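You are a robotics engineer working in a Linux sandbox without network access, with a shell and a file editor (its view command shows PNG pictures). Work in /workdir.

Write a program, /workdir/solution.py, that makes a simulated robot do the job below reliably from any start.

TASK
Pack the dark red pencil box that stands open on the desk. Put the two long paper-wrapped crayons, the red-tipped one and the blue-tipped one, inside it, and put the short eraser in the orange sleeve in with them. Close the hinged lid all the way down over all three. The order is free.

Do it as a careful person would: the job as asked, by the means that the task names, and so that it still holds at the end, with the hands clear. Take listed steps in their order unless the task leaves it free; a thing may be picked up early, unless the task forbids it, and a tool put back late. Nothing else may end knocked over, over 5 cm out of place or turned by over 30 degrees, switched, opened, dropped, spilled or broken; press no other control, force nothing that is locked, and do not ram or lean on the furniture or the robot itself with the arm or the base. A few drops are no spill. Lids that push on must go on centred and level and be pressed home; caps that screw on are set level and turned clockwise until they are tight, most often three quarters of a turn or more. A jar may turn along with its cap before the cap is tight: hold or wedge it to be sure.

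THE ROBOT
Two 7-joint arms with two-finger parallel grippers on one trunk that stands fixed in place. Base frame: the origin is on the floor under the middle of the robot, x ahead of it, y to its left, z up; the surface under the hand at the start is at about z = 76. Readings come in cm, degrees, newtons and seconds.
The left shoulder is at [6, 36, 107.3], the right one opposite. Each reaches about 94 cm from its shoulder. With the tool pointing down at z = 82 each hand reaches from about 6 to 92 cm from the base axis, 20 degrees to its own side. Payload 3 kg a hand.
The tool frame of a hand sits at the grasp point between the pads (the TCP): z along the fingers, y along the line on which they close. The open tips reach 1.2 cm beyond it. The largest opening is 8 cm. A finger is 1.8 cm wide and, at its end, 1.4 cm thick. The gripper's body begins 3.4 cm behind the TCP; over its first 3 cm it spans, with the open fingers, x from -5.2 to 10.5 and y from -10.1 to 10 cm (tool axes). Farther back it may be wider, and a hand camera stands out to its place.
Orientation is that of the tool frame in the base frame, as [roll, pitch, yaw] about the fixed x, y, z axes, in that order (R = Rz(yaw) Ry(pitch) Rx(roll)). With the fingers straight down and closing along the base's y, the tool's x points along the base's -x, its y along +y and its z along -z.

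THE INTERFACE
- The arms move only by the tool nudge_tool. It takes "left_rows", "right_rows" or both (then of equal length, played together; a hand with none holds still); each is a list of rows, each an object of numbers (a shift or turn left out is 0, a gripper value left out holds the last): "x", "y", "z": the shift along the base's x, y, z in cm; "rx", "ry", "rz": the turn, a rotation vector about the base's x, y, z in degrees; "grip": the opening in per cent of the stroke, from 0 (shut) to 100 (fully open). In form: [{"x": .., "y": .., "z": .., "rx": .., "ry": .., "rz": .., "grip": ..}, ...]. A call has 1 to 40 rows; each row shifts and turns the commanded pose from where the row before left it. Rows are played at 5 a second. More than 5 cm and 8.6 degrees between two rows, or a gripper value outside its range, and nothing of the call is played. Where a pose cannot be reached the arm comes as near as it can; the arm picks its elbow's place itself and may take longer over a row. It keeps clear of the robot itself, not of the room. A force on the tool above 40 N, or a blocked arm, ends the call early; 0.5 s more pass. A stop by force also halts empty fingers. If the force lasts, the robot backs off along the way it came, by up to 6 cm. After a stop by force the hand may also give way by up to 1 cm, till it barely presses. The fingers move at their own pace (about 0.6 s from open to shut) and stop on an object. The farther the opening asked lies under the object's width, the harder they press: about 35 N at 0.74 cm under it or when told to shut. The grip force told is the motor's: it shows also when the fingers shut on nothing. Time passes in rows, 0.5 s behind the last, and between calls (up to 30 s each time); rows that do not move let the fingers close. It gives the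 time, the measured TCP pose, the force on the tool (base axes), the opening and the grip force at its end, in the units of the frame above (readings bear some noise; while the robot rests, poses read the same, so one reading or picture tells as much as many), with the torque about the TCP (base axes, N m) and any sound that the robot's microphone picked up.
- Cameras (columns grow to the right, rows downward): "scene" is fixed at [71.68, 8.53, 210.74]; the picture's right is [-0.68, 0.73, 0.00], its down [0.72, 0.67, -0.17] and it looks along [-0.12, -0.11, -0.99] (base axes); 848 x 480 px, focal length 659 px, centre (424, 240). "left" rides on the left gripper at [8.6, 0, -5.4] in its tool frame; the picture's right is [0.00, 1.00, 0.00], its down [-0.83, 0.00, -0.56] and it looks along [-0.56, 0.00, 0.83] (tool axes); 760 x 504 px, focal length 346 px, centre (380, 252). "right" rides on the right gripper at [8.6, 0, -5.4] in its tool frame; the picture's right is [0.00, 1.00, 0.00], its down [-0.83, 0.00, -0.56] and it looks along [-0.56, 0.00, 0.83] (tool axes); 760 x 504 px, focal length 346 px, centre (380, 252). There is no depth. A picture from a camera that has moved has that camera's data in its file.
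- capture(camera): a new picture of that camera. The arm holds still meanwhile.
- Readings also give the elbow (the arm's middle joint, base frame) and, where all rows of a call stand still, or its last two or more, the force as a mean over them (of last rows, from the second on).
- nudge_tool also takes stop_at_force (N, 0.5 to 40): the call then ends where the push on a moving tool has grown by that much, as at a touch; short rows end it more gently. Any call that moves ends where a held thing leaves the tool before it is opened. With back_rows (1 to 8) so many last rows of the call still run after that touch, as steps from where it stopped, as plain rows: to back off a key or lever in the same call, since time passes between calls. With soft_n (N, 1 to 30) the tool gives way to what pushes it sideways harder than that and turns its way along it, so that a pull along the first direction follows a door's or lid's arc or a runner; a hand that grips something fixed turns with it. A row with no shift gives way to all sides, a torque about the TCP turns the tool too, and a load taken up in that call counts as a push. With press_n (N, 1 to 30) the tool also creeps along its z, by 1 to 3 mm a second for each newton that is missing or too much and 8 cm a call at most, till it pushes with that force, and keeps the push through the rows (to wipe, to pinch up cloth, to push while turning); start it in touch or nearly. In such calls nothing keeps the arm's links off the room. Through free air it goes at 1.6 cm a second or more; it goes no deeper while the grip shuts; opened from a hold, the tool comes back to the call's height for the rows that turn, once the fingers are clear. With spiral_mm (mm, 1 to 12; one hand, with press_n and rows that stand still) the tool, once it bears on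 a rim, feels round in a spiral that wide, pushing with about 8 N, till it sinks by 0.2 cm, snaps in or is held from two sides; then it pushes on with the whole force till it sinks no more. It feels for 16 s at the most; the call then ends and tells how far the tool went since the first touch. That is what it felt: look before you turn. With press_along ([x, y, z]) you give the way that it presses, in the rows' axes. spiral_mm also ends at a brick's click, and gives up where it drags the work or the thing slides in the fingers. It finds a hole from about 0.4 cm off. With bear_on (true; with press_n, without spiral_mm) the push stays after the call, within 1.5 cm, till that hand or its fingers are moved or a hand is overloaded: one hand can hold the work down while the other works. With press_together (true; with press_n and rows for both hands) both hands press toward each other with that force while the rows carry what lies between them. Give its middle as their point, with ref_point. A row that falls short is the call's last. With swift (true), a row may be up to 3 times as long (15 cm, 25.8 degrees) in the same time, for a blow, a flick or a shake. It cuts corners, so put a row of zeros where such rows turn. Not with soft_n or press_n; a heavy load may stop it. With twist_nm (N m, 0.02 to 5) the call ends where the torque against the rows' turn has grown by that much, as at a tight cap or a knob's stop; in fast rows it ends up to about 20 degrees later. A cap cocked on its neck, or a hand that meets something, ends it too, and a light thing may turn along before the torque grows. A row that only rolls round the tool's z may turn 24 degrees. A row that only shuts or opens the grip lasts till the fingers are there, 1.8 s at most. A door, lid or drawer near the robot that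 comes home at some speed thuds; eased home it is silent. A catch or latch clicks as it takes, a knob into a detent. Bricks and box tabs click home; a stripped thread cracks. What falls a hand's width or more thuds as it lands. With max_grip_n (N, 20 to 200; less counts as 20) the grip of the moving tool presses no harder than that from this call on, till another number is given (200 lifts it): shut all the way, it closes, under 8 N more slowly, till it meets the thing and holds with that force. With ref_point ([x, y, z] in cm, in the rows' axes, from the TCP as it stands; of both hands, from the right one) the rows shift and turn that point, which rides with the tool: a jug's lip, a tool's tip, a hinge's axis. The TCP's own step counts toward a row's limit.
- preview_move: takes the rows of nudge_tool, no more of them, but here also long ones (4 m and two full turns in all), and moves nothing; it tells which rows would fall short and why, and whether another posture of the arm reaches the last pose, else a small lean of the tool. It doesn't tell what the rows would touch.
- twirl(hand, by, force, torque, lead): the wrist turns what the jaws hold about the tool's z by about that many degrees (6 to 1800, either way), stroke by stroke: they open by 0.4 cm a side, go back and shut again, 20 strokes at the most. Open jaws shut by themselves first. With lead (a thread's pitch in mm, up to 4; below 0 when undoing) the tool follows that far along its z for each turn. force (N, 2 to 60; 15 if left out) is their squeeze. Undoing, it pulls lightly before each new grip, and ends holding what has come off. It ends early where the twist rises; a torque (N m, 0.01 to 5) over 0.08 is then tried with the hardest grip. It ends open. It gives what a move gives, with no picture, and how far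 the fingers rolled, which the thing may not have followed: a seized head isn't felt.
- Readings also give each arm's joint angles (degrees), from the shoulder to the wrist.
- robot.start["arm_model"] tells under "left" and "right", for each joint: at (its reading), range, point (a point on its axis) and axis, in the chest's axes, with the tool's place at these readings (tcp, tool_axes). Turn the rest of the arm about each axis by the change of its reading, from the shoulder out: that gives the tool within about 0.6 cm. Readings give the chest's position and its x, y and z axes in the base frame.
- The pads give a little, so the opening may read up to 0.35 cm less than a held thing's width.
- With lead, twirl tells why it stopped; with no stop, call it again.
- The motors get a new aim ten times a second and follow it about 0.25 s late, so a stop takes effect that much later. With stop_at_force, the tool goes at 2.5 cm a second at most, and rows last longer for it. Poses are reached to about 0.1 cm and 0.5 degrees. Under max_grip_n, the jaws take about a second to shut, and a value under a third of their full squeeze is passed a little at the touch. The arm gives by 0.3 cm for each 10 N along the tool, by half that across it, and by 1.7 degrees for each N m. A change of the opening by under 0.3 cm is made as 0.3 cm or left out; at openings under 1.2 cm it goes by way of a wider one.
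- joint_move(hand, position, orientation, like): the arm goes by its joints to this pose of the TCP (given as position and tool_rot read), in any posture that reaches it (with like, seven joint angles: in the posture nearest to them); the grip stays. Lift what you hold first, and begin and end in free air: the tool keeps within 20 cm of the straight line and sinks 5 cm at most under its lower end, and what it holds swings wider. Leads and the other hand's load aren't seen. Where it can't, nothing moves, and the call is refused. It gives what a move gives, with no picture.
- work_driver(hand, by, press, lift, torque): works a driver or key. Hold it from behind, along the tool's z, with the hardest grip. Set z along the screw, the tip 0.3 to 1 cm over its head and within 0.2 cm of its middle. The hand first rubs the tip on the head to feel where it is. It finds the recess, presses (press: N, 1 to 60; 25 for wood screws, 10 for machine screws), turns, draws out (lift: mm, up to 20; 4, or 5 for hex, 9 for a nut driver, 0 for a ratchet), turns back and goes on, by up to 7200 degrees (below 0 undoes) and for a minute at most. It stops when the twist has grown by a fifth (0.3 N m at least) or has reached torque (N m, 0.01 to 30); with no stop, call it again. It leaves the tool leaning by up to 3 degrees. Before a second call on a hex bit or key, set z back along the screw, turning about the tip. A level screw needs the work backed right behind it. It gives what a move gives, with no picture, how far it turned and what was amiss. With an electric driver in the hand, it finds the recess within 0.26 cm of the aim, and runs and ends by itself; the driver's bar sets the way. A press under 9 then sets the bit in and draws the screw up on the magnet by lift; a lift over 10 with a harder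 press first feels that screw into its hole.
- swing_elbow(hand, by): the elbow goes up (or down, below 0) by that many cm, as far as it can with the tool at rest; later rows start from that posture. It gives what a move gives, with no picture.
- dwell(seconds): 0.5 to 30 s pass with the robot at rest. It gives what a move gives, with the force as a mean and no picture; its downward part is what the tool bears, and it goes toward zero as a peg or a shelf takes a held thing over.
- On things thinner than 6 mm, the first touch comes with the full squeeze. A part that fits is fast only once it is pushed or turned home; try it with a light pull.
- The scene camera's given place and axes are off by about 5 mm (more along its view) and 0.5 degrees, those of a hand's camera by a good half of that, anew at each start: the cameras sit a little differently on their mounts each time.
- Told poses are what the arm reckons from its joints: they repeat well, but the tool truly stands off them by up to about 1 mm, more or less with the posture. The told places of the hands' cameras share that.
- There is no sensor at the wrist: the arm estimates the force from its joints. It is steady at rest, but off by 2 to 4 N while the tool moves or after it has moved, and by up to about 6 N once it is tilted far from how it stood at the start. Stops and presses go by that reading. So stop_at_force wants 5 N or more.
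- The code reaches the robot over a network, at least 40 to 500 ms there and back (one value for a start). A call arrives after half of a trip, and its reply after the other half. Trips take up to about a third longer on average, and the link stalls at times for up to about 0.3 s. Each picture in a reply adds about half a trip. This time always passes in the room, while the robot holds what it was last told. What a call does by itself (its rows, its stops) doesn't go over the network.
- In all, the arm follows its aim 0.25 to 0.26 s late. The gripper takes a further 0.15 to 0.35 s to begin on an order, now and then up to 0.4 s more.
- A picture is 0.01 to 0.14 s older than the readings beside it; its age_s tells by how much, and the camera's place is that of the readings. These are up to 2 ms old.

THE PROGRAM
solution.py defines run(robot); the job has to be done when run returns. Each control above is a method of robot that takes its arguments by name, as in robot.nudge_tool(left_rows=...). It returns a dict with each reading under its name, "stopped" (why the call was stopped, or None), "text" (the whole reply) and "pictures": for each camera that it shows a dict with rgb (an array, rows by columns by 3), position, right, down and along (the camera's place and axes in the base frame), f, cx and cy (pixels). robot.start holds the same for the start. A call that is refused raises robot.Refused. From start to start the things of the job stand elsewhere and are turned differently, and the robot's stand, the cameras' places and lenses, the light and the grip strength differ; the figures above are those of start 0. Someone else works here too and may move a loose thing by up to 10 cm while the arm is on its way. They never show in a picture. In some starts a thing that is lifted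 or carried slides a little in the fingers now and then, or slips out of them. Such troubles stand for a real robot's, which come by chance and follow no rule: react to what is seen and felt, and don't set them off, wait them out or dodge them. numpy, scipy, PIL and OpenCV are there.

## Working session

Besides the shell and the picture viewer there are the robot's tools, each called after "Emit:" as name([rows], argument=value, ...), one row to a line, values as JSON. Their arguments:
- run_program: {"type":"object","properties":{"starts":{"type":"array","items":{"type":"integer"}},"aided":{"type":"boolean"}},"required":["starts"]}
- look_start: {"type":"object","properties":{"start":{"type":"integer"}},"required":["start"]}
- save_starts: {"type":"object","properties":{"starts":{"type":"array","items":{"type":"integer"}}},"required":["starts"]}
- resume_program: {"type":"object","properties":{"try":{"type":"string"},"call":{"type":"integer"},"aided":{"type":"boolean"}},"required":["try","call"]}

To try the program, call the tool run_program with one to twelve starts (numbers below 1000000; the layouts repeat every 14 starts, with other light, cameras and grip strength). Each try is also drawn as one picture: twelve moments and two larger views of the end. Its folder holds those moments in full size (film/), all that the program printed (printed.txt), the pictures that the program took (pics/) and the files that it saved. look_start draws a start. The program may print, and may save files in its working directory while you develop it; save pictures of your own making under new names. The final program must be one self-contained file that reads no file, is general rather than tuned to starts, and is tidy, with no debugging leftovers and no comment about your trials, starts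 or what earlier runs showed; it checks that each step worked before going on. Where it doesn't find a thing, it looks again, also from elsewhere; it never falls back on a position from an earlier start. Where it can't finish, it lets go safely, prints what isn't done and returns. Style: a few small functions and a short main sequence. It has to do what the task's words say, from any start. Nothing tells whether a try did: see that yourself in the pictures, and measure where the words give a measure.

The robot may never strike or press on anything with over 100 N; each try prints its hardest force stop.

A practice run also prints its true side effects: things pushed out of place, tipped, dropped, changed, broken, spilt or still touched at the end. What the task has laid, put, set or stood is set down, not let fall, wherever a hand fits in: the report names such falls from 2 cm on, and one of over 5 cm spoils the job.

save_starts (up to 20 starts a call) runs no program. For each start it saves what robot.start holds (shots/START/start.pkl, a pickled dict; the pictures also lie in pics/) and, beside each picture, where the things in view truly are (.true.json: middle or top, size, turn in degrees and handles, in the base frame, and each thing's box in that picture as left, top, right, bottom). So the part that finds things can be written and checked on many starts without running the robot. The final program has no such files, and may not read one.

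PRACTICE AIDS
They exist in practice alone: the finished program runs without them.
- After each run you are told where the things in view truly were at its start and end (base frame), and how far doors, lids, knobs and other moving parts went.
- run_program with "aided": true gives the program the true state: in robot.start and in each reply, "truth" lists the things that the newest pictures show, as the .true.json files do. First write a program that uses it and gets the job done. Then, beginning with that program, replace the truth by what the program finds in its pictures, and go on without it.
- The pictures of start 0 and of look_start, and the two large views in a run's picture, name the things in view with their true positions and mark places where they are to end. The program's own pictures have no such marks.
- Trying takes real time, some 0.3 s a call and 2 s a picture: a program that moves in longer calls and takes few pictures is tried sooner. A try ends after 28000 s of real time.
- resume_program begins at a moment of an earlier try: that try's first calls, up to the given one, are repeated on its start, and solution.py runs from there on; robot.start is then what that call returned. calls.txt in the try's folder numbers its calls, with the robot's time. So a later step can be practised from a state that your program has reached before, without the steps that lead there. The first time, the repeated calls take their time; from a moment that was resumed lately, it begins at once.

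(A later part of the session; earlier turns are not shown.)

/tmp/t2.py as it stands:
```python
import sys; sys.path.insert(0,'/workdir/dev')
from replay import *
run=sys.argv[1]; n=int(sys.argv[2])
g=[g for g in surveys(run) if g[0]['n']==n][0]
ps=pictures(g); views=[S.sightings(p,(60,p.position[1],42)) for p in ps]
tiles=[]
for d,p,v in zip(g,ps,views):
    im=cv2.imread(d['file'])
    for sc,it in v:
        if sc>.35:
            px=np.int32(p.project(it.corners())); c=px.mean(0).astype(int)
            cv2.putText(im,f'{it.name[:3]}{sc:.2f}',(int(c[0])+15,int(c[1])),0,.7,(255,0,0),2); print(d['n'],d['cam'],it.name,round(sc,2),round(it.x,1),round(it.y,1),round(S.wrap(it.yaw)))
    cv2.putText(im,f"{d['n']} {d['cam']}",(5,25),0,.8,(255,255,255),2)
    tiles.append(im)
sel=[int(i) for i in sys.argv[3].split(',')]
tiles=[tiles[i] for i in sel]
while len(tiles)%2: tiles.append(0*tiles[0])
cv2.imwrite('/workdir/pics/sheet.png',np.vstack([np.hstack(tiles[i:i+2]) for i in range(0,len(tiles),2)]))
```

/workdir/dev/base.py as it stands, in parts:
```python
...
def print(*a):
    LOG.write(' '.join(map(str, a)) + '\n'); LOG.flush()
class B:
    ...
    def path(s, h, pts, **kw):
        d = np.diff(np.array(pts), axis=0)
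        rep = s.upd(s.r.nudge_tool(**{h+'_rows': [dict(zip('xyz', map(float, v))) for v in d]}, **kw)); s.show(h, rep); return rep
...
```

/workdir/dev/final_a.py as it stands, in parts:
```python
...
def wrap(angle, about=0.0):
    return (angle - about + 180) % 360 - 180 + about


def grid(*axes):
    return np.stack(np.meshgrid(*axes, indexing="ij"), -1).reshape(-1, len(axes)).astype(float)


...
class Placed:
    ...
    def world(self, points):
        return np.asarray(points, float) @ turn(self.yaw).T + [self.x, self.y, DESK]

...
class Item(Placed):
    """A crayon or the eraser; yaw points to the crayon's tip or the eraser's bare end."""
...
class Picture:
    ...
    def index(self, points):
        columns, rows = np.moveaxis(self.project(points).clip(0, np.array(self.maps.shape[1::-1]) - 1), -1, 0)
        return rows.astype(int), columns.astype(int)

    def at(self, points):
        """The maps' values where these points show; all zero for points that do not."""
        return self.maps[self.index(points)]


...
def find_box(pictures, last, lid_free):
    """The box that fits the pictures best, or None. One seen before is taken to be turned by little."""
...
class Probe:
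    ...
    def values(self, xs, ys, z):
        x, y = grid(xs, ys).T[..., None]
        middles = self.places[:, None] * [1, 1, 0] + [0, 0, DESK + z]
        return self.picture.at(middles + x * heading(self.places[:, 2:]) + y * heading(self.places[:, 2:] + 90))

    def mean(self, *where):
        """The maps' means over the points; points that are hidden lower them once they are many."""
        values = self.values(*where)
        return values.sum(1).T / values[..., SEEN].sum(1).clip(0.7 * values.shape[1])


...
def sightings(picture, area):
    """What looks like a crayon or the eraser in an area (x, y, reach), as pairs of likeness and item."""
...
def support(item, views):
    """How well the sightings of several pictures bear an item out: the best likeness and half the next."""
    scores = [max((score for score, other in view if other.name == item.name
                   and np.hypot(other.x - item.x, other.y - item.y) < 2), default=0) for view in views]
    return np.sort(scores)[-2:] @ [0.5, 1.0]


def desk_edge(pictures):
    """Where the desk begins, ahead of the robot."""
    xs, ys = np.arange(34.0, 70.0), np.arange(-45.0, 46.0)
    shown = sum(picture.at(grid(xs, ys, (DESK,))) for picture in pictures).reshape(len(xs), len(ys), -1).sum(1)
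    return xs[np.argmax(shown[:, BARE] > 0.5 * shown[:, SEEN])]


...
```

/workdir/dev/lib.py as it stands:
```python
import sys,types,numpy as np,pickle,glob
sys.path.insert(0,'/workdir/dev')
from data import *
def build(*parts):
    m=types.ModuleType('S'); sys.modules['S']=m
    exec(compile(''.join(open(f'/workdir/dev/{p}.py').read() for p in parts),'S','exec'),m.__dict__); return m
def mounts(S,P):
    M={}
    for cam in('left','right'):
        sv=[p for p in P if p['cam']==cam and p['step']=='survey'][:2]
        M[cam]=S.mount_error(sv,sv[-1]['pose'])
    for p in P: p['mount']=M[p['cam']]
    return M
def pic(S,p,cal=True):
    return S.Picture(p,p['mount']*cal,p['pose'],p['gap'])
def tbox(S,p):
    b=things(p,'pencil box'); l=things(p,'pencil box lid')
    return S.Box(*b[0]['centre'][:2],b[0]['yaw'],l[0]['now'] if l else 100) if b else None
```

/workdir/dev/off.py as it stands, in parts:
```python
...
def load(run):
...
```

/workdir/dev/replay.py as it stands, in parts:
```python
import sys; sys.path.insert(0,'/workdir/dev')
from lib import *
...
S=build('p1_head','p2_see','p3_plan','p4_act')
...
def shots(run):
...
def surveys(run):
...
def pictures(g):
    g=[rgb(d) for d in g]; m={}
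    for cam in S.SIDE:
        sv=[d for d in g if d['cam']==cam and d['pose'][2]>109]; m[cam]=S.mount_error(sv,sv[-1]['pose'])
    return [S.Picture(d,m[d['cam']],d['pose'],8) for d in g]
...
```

View /workdir/pics/sheet.png

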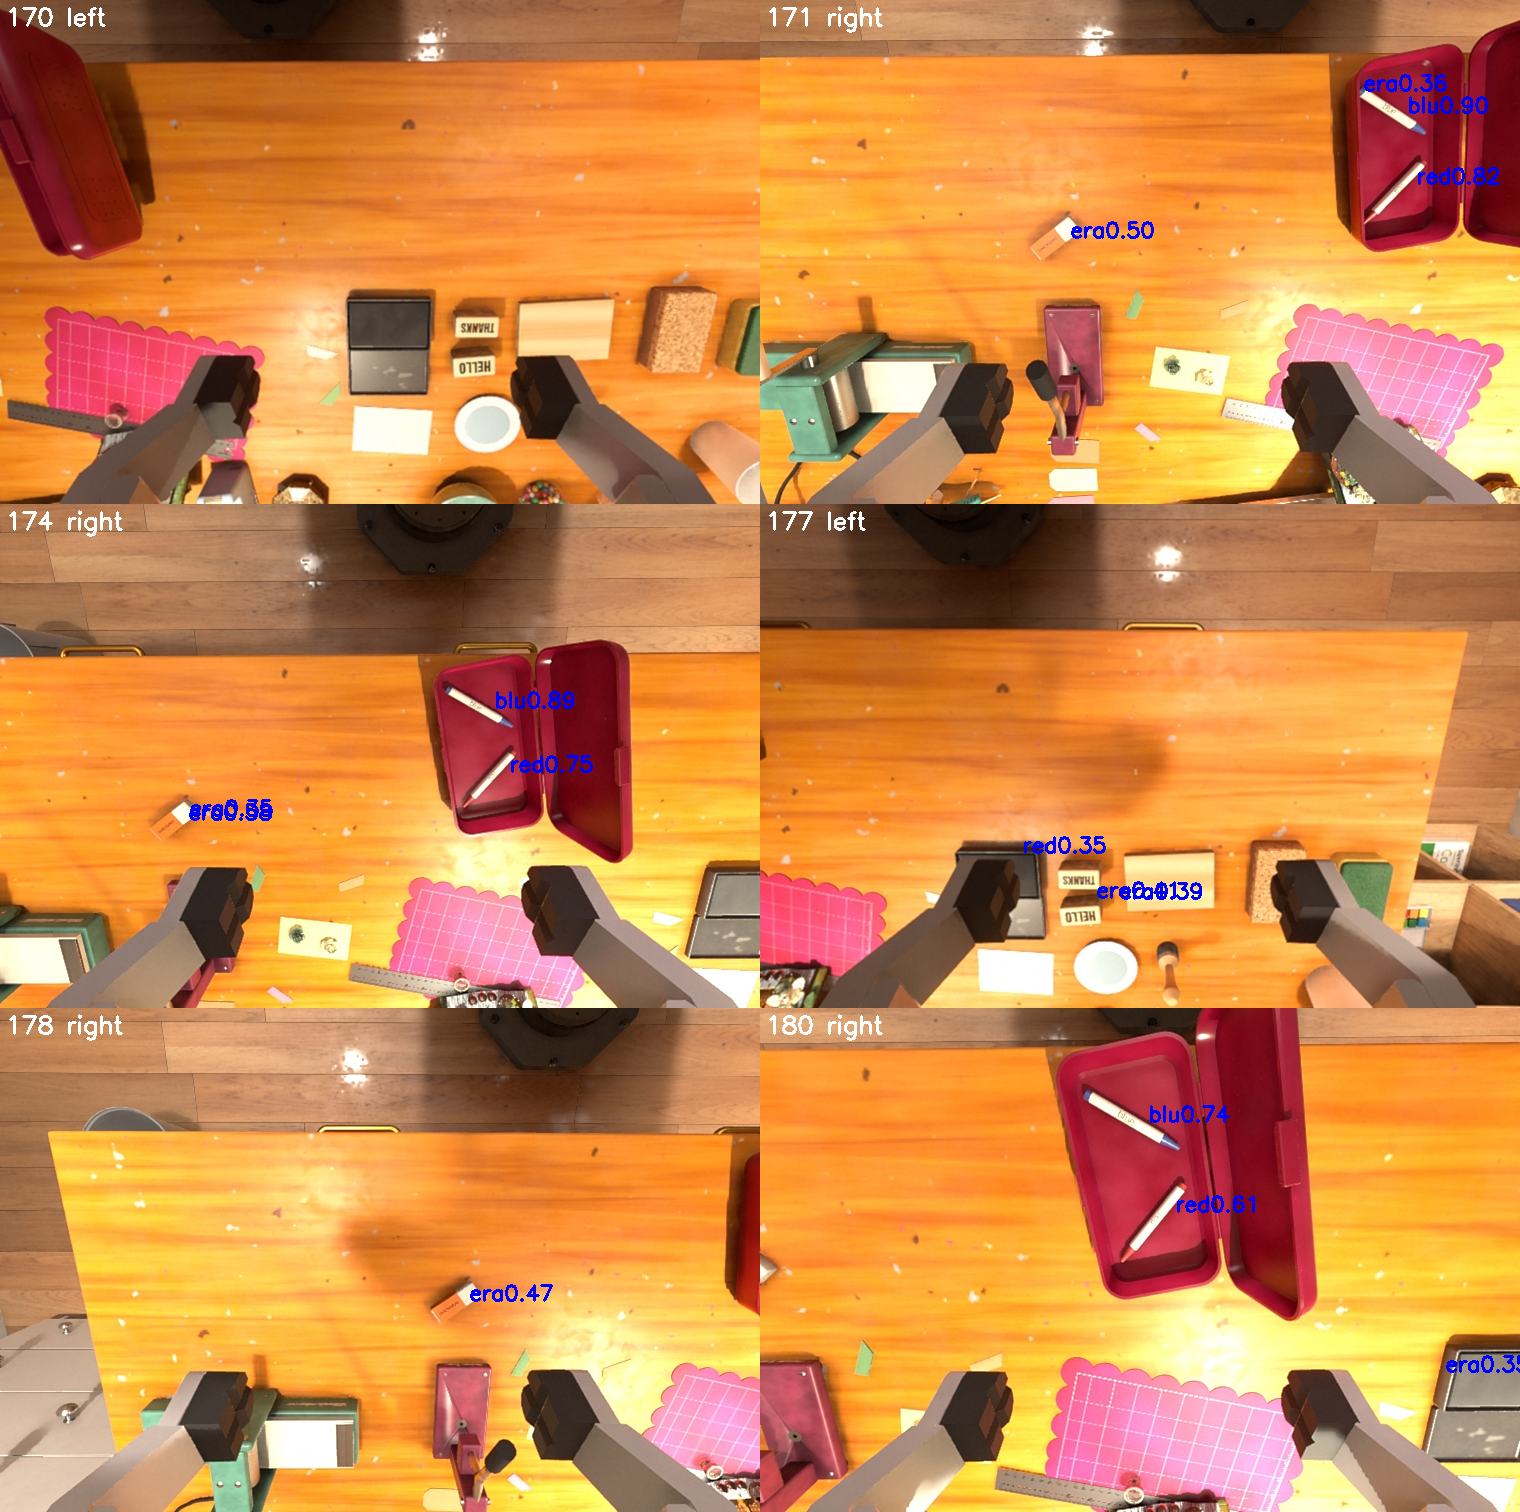

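```bash
cd /workdir; cat > /tmp/t3.py <<'E'
import sys; sys.path.insert(0,'/workdir/dev')
from replay import *
np.set_printoptions(precision=2,suppress=True,linewidth=170)
def show(run,n,it):
    g=[g for g in surveys(run) if g[0]['n']==n][0]
    for d,p in zip(g,pictures(g)):
        if p.at(it.world([[2,0,1.2]]))[0,0]==0: continue
        im=cv2.imread(d['file'])[...,::-1]
        v=[s for s in S.sightings(p,(it.x,it.y,8)) if s[1].name=='eraser']
        if not v: print(d['n'],'none'); continue
        sc,e=max(v,key=lambda t:t[0])
        pts=[e.world(S.grid(xs,(-.6,0,.6),(1.2,))) for xs in ((1.5,2,2.5),(-2.5,-1.5,-.5,.4))]+[e.world(S.grid((-2,0,2),(-2.5,2.5),(0,)))]
        print(d['n'],d['cam'],f'{sc:.2f}',*[f"{np.median(im[p.index(q)],0).astype(int)} pale {p.at(q)[:,S.PALE].mean():.2f} or {p.at(q)[:,S.ORANGE].mean():.2f} |" for q in pts])
show('016_start151',157,S.Item(69.3,-42.6,127,'eraser',S.ERASER))
show('016_start148',3,S.Item(64.2,-33.4,-143,'eraser',S.ERASER))
show('016_start150',3,S.Item(43.2,-9.5,58,'eraser',S.ERASER))
import glob
rows=[]
for run in sorted(glob.glob('/workdir/runs/01[0-6]_*')):
    sh=shots(os.path.basename(run))
    for cam in S.SIDE:
        d=[d for d in sh if d['cam']==cam and abs(d['pose'][0]-60)<1 and abs(abs(d['pose'][1])-52)<1][0]
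        im=cv2.imread(d['file'])[...,::-1]; m=np.median(im[200:300,200:560].reshape(-1,3),0); rows.append((m[1],os.path.basename(run),cam,m))
rows.sort(key=lambda r:r[0])
for r in rows[:4]+rows[len(rows)//2:len(rows)//2+1]+rows[-8:]: print(r[1:])
E
python3 /tmp/t3.py
```

```text
158 right 0.80 [254 235 206] pale 1.00 or 0.00 | [253 128  53] pale 0.00 or 1.00 | [230 124  44] pale 0.00 or 1.00 |
162 right 0.22 [254 222 182] pale 0.56 or 0.33 | [250 147  75] pale 0.07 or 1.00 | [254 173  95] pale 0.27 or 0.77 |
165 right 0.56 [255 255 233] pale 0.93 or 0.00 | [254 151  70] pale 0.00 or 1.00 | [244 140  56] pale 0.00 or 1.00 |
168 right 0.51 [255 255 236] pale 0.92 or 0.00 | [254 142  49] pale 0.00 or 1.00 | [251 140  44] pale 0.00 or 1.00 |
171 right 0.50 [255 255 242] pale 0.71 or 0.00 | [254 165  91] pale 0.22 or 1.00 | [254 152  67] pale 0.01 or 1.00 |
174 right 0.58 [254 255 235] pale 0.91 or 0.00 | [254 144  53] pale 0.00 or 1.00 | [249 138  46] pale 0.00 or 1.00 |
178 right 0.46 [255 240 209] pale 1.00 or 0.00 | [254 135  63] pale 0.00 or 1.00 | [232 128  46] pale 0.00 or 1.00 |
4 right 0.76 [160 139 114] pale 1.00 or 0.00 | [163  74  27] pale 0.00 or 1.00 | [145  74  23] pale 0.00 or 1.00 |
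7 right 0.73 [217 199 176] pale 1.00 or 0.00 | [215 109  49] pale 0.00 or 1.00 | [199 112  46] pale 0.00 or 1.00 |
10 right 0.67 [219 200 175] pale 1.00 or 0.00 | [220 119  65] pale 0.04 or 1.00 | [201 114  49] pale 0.00 or 1.00 |
14 right 0.75 [220 203 178] pale 1.00 or 0.00 | [222 109  39] pale 0.00 or 1.00 | [204 111  36] pale 0.00 or 1.00 |
17 right 0.52 [203 185 163] pale 1.00 or 0.00 | [207 109  60] pale 0.07 or 0.98 | [189 107  49] pale 0.01 or 1.00 |
21 right 0.68 [213 194 172] pale 1.00 or 0.00 | [218 111  52] pale 0.00 or 1.00 | [197 111  42] pale 0.00 or 1.00 |
24 right 0.65 [160 139 114] pale 1.00 or 0.00 | [171  86  43] pale 0.00 or 1.00 | [150  79  30] pale 0.00 or 1.00 |
4 right 0.31 [122  79  40] pale 0.32 or 0.58 | [160  85  19] pale 0.00 or 1.00 | [164  87  20] pale 0.00 or 0.67 |
6 left 0.51 [104  74  54] pale 0.57 or 0.26 | [128  54  12] pale 0.29 or 0.69 | [121  57   8] pale 0.00 or 0.50 |
10 right 0.57 [188 170 142] pale 1.00 or 0.00 | [181  88  40] pale 0.00 or 1.00 | [167  91  31] pale 0.00 or 1.00 |
13 left 0.38 [120  96  75] pale 0.90 or 0.09 | [120  60  10] pale 0.00 or 1.00 | [119  59  12] pale 0.17 or 0.67 |
14 right 0.95 [165 149 123] pale 1.00 or 0.00 | [155  70  18] pale 0.00 or 1.00 | [144  75  17] pale 0.00 or 1.00 |
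19 left 0.85 [157 136 109] pale 1.00 or 0.00 | [146  60  10] pale 0.00 or 1.00 | [136  68  14] pale 0.00 or 1.00 |
20 right 0.94 [153 138 115] pale 1.00 or 0.00 | [143  67  22] pale 0.00 or 1.00 | [133  70  18] pale 0.00 or 1.00 |
26 left 0.91 [149 127 102] pale 1.00 or 0.00 | [140  58  10] pale 0.00 or 1.00 | [131  66  12] pale 0.00 or 1.00 |
('015_start141', 'right', array([126.,  66.,  22.]))
('014_start28', 'right', array([131.,  70.,  25.]))
('012_start25', 'right', array([131.,  72.,  27.]))
('013_start25', 'right', array([131.,  72.,  27.]))
('013_start21', 'left', array([189., 105.,  36.]))
('013_start22', 'left', array([219., 126.,  43.]))
('015_start142', 'left', array([209., 126.,  47.]))
('014_start27', 'left', array([223., 130.,  44.]))
('012_start12', 'left', array([228., 134.,  49.]))
('011_start12', 'left', array([231., 137.,  51.]))
('015_start144', 'left', array([238., 148.,  56.]))
('016_start151', 'right', array([249., 148.,  64.]))
('016_start151', 'left', array([254., 163.,  66.]))
```

```bash
cd /workdir; cat > dev/margins.py <<'E'
import sys; sys.path.insert(0,'/workdir/dev')
import os; os.environ['OMP_NUM_THREADS']='1'; os.environ['OPENBLAS_NUM_THREADS']='1'
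from replay import *
import replay
cv2.setNumThreads(1)
def truth(run):
    i=int(run.split('start')[1])%14; T={}
    for cam in('scene','left','right'):
        for t in json.load(open(f'/workdir/shots/{i}/pics/000_{cam}.true.json'))['things']: T[t['name'],tuple(t['centre'])]=t
    T=list(T.values())
    return {'crayon':[t['centre'][:2] for t in T if t['name']=='crayon'],'eraser':[t['centre'][:2] for t in T if t['name']=='eraser'],'box':[t for t in T if t['name']=='pencil box'][0]}
def job(a):
    run,gain=a
    g=surveys(run)[0]
    replay.rgb=lambda d: dict(d,rgb=np.uint8((cv2.imread(d['file'])[...,::-1]*gain).clip(0,255)))
    ps=pictures(g); views=[S.sightings(p,(60,p.position[1],42)) for p in ps]
    b=S.find_box(ps[:-1],None,True); T=truth(run)
    s=f"{run} g{gain} box {np.hypot(b.x-T['box']['centre'][0],b.y-T['box']['centre'][1]):.1f}/{S.wrap(b.yaw-T['box']['yaw']):.0f} edge {S.desk_edge(ps[:-1]):.0f}"
    for name in S.SIZES:
        good=lambda it: min(np.hypot(it.x-x,it.y-y) for x,y in T[name.split()[-1]])<1.2
        far=lambda it: min(np.hypot(it.x-x,it.y-y) for x,y in T[name.split()[-1]])>4
        r=[(S.support(it,views),it) for v in views for sc,it in v if it.name==name]
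        s+=f" | {name[:3]} {max([x for x,it in r if good(it)],default=0):.2f} {max([x for x,it in r if far(it)],default=0):.2f}"
    return s,[[(sc,S.astuple(it)) for sc,it in v] for v in views],T
if __name__=='__main__':
    from multiprocessing import Pool
    runs=[os.path.basename(r) for r in sorted(glob.glob('/workdir/runs/01[3-9]_*'))]
    jobs=[(r,1.0) for r in runs]+[(r,g) for r,g in (('016_start151',1.12),('015_start144',1.2),('015_start142',1.3),('014_start27',1.25),('013_start12',1.25),('013_start22',1.3),('016_start148',1.35),('015_start146',1.35),('015_start141',.75),('014_start28',.75),('013_start25',.75))]
    if len(sys.argv)>2: jobs=[j for j in jobs if j[1]!=1 or j[0] in ('016_start151','016_start148','015_start144','014_start26','016_start152')]
    out=Pool(2).map(job,jobs,1)
    for o in out: print(o[0])
    pickle.dump(dict(zip(jobs,out)),open(sys.argv[1],'wb'))
E
time python3 dev/margins.py /tmp/m0.pkl
```

```text
013_start12 g1.0 box 0.2/-0 edge 44 | red 1.49 1.06 | blu 1.50 0.00 | era 1.29 0.67
013_start21 g1.0 box 0.2/0 edge 49 | red 1.49 0.58 | blu 1.50 0.26 | era 1.32 0.58
013_start22 g1.0 box 0.4/0 edge 45 | red 1.48 0.57 | blu 1.50 0.00 | era 1.10 0.69
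013_start23 g1.0 box 0.2/0 edge 49 | red 1.46 0.60 | blu 1.50 0.00 | era 1.44 0.61
013_start24 g1.0 box 0.1/-0 edge 40 | red 1.49 0.79 | blu 1.50 0.00 | era 1.48 0.67
013_start25 g1.0 box 0.0/0 edge 50 | red 1.48 0.29 | blu 1.49 0.00 | era 1.24 0.68
014_start26 g1.0 box 0.1/-0 edge 44 | red 1.50 0.89 | blu 1.50 0.47 | era 1.31 0.69
014_start27 g1.0 box 0.2/0 edge 45 | red 1.49 0.77 | blu 1.50 0.00 | era 1.26 0.62
014_start28 g1.0 box 0.1/0 edge 50 | red 1.48 0.69 | blu 1.50 0.00 | era 1.24 0.66
014_start29 g1.0 box 0.0/0 edge 40 | red 1.46 0.72 | blu 1.50 0.25 | era 1.42 0.52
014_start31 g1.0 box 0.1/-0 edge 45 | red 1.48 0.61 | blu 1.48 0.00 | era 1.45 0.62
014_start34 g1.0 box 0.2/0 edge 45 | red 1.48 0.57 | blu 1.50 0.00 | era 1.25 0.55
015_start140 g1.0 box 0.3/0 edge 50 | red 1.49 0.69 | blu 1.50 0.00 | era 1.33 0.70
015_start141 g1.0 box 0.3/0 edge 39 | red 1.49 0.66 | blu 1.50 0.45 | era 1.49 0.69
015_start142 g1.0 box 0.3/1 edge 49 | red 1.48 0.44 | blu 1.47 0.00 | era 1.38 0.59
015_start143 g1.0 box 0.1/-0 edge 45 | red 1.48 0.77 | blu 1.50 0.00 | era 1.36 0.59
015_start144 g1.0 box 0.1/-0 edge 44 | red 1.50 0.61 | blu 1.47 0.46 | era 1.11 0.58
015_start145 g1.0 box 0.2/0 edge 50 | red 1.48 0.41 | blu 1.45 0.00 | era 1.40 0.57
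015_start146 g1.0 box 0.2/0 edge 45 | red 1.49 0.62 | blu 1.50 0.37 | era 1.19 0.65
016_start147 g1.0 box 0.1/0 edge 49 | red 1.49 0.46 | blu 1.48 0.00 | era 1.39 0.59
016_start148 g1.0 box 0.3/-0 edge 45 | red 1.49 0.60 | blu 1.50 0.00 | era 1.15 0.60
016_start149 g1.0 box 0.2/0 edge 50 | red 1.48 0.45 | blu 1.50 0.00 | era 1.38 0.65
016_start150 g1.0 box 0.2/0 edge 40 | red 1.47 0.65 | blu 1.50 0.00 | era 1.43 0.57
016_start151 g1.0 box 0.3/0 edge 49 | red 1.48 0.41 | blu 1.50 0.00 | era 1.10 0.61
016_start152 g1.0 box 0.1/0 edge 44 | red 1.49 0.62 | blu 1.50 0.42 | era 1.30 0.65
016_start153 g1.0 box 0.1/0 edge 45 | red 1.50 0.58 | blu 1.45 0.00 | era 1.36 0.56
016_start151 g1.12 box 0.3/-0 edge 49 | red 1.44 0.43 | blu 1.50 0.00 | era 1.00 0.65
015_start144 g1.2 box 0.1/-0 edge 44 | red 1.49 0.58 | blu 1.46 0.44 | era 1.11 0.59
015_start142 g1.3 box 0.3/1 edge 49 | red 1.48 0.54 | blu 1.36 0.00 | era 1.37 0.62
014_start27 g1.25 box 0.2/0 edge 45 | red 1.48 0.73 | blu 1.49 0.00 | era 1.25 0.63
013_start12 g1.25 box 0.2/-0 edge 44 | red 1.49 0.79 | blu 1.50 0.00 | era 1.28 0.67
013_start22 g1.3 box 0.4/0 edge 44 | red 1.48 0.54 | blu 1.50 0.00 | era 1.11 0.64
016_start148 g1.35 box 0.3/-0 edge 45 | red 1.50 0.60 | blu 1.50 0.00 | era 1.13 0.65
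015_start146 g1.35 box 0.2/0 edge 44 | red 1.49 0.63 | blu 1.50 0.00 | era 1.22 0.66
015_start141 g0.75 box 0.3/0 edge 40 | red 1.49 0.69 | blu 1.50 0.46 | era 1.49 0.69
014_start28 g0.75 box 0.1/0 edge 50 | red 1.48 0.68 | blu 1.50 0.00 | era 1.26 0.69
013_start25 g0.75 box 0.0/-0 edge 50 | red 1.48 0.29 | blu 1.49 0.00 | era 1.23 0.66
real	4m16.533s
user	8m11.063s
sys	0m4.011s
```

```bash
cd /workdir; cat > /tmp/t4.py <<'E'
import sys; sys.path.insert(0,'/workdir/dev')
from replay import *
D=pickle.load(open(sys.argv[1],'rb'))
for (run,gain),(s,V,T) in D.items():
    views=[[(sc,S.Item(*f)) for sc,f in v] for v in V]
    r=sorted(((S.support(it,views),it) for v in views for sc,it in v if it.name=='red crayon' and min(np.hypot(it.x-x,it.y-y) for x,y in T['crayon'])>4),key=lambda t:-t[0])
    if r and r[0][0]>.7:
        b=r[0][1]; print(run,gain,round(r[0][0],2),round(b.x,1),round(b.y,1),round(b.yaw),[(i,round(sc,2)) for i,v in enumerate(views) for sc,it in v if it.name==b.name and np.hypot(it.x-b.x,it.y-b.y)<2],'box',T['box']['centre'])
E
python3 /tmp/t4.py /tmp/m0.pkl; python3 /tmp/t2.py 013_start12 3 0,1,2,3 | grep red
```

```text
013_start12 1.0 1.06 66.6 -13.6 275 [(1, np.float32(0.59)), (3, np.float32(0.51)), (7, np.float32(0.76))] box [62.4, -19.2, 77.7]
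013_start24 1.0 0.79 77.1 -43.1 4 [(3, np.float32(0.39)), (7, np.float32(0.33)), (13, np.float32(0.6)), (13, np.float32(0.25))] box [51.3, 13.7, 77.7]
014_start26 1.0 0.89 66.4 -12.2 265 [(1, np.float32(0.4)), (3, np.float32(0.36)), (7, np.float32(0.69))] box [62.4, -19.2, 77.7]
014_start27 1.0 0.77 47.0 -11.7 321 [(10, np.float32(0.77))] box [52.5, -4.3, 77.7]
014_start29 1.0 0.72 75.2 -37.6 184 [(7, np.float32(0.54)), (9, np.float32(0.36))] box [50.0, -1.0, 77.7]
015_start143 1.0 0.77 81.5 -41.5 220 [(3, np.float32(0.4)), (7, np.float32(0.47)), (13, np.float32(0.53)), (13, np.float32(0.27))] box [54.3, 1.2, 77.7]
014_start27 1.25 0.73 83.1 -37.0 188 [(3, np.float32(0.4)), (3, np.float32(0.41)), (3, np.float32(0.43)), (7, np.float32(0.51)), (9, np.float32(0.34))] box [52.5, -4.3, 77.7]
013_start12 1.25 0.79 66.3 -14.1 88 [(7, np.float32(0.79))] box [62.4, -19.2, 77.7]
4 right red crayon 0.59 66.6 -13.6 -85
4 right red crayon 0.41 83.6 -38.3 -3
4 right red crayon 0.39 66.7 -8.3 90
6 left red crayon 0.82 47.3 26.7 -107
7 right red crayon 0.51 66.4 -12.3 -84
7 right red crayon 0.41 66.3 -6.8 90
9 left red crayon 0.79 47.2 26.7 -107
10 right red crayon 0.49 83.9 -48.5 12
10 right red crayon 0.41 77.7 -44.3 0
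13 left red crayon 0.99 47.2 26.7 -106
14 right red crayon 0.76 66.3 -13.9 95
14 right red crayon 0.41 81.9 -42.7 2
16 left red crayon 0.99 47.2 26.7 -106
17 right red crayon 0.37 74.5 -11.3 90
19 left red crayon 0.99 47.2 26.7 -106
19 left red crayon 0.37 80.7 -22.1 -101
23 left red crayon 0.99 47.3 26.6 -106
24 right red crayon 0.51 81.5 -42.8 2
27 right red crayon 0.4 63.0 -27.9 1
27 right red crayon 0.45 62.6 -30.3 5
```

```bash
cd /workdir; cat > /tmp/t5.py <<'E'
import sys; sys.path.insert(0,'/workdir/dev')
from replay import *
run,a,b=sys.argv[1],int(sys.argv[2]),int(sys.argv[3])
sh=[d for d in shots(run) if a<=d['n']<=b and d['pose'][2]<100]
tiles=[]
for d in sh:
    im=cv2.imread(d['file']); cv2.putText(im,f"{d['n']} {d['cam']} {np.round(d['pose'])}",(5,30),0,.9,(255,255,255),2); tiles.append(cv2.resize(im,None,fx=.6,fy=.6,interpolation=cv2.INTER_AREA))
while len(tiles)%3: tiles.append(0*tiles[0])
cv2.imwrite('/workdir/pics/sheet.png',np.vstack([np.hstack(tiles[i:i+3]) for i in range(0,len(tiles),3)]))
E
python3 /tmp/t5.py 016_start148 70 125
```

```text
(no output)
```

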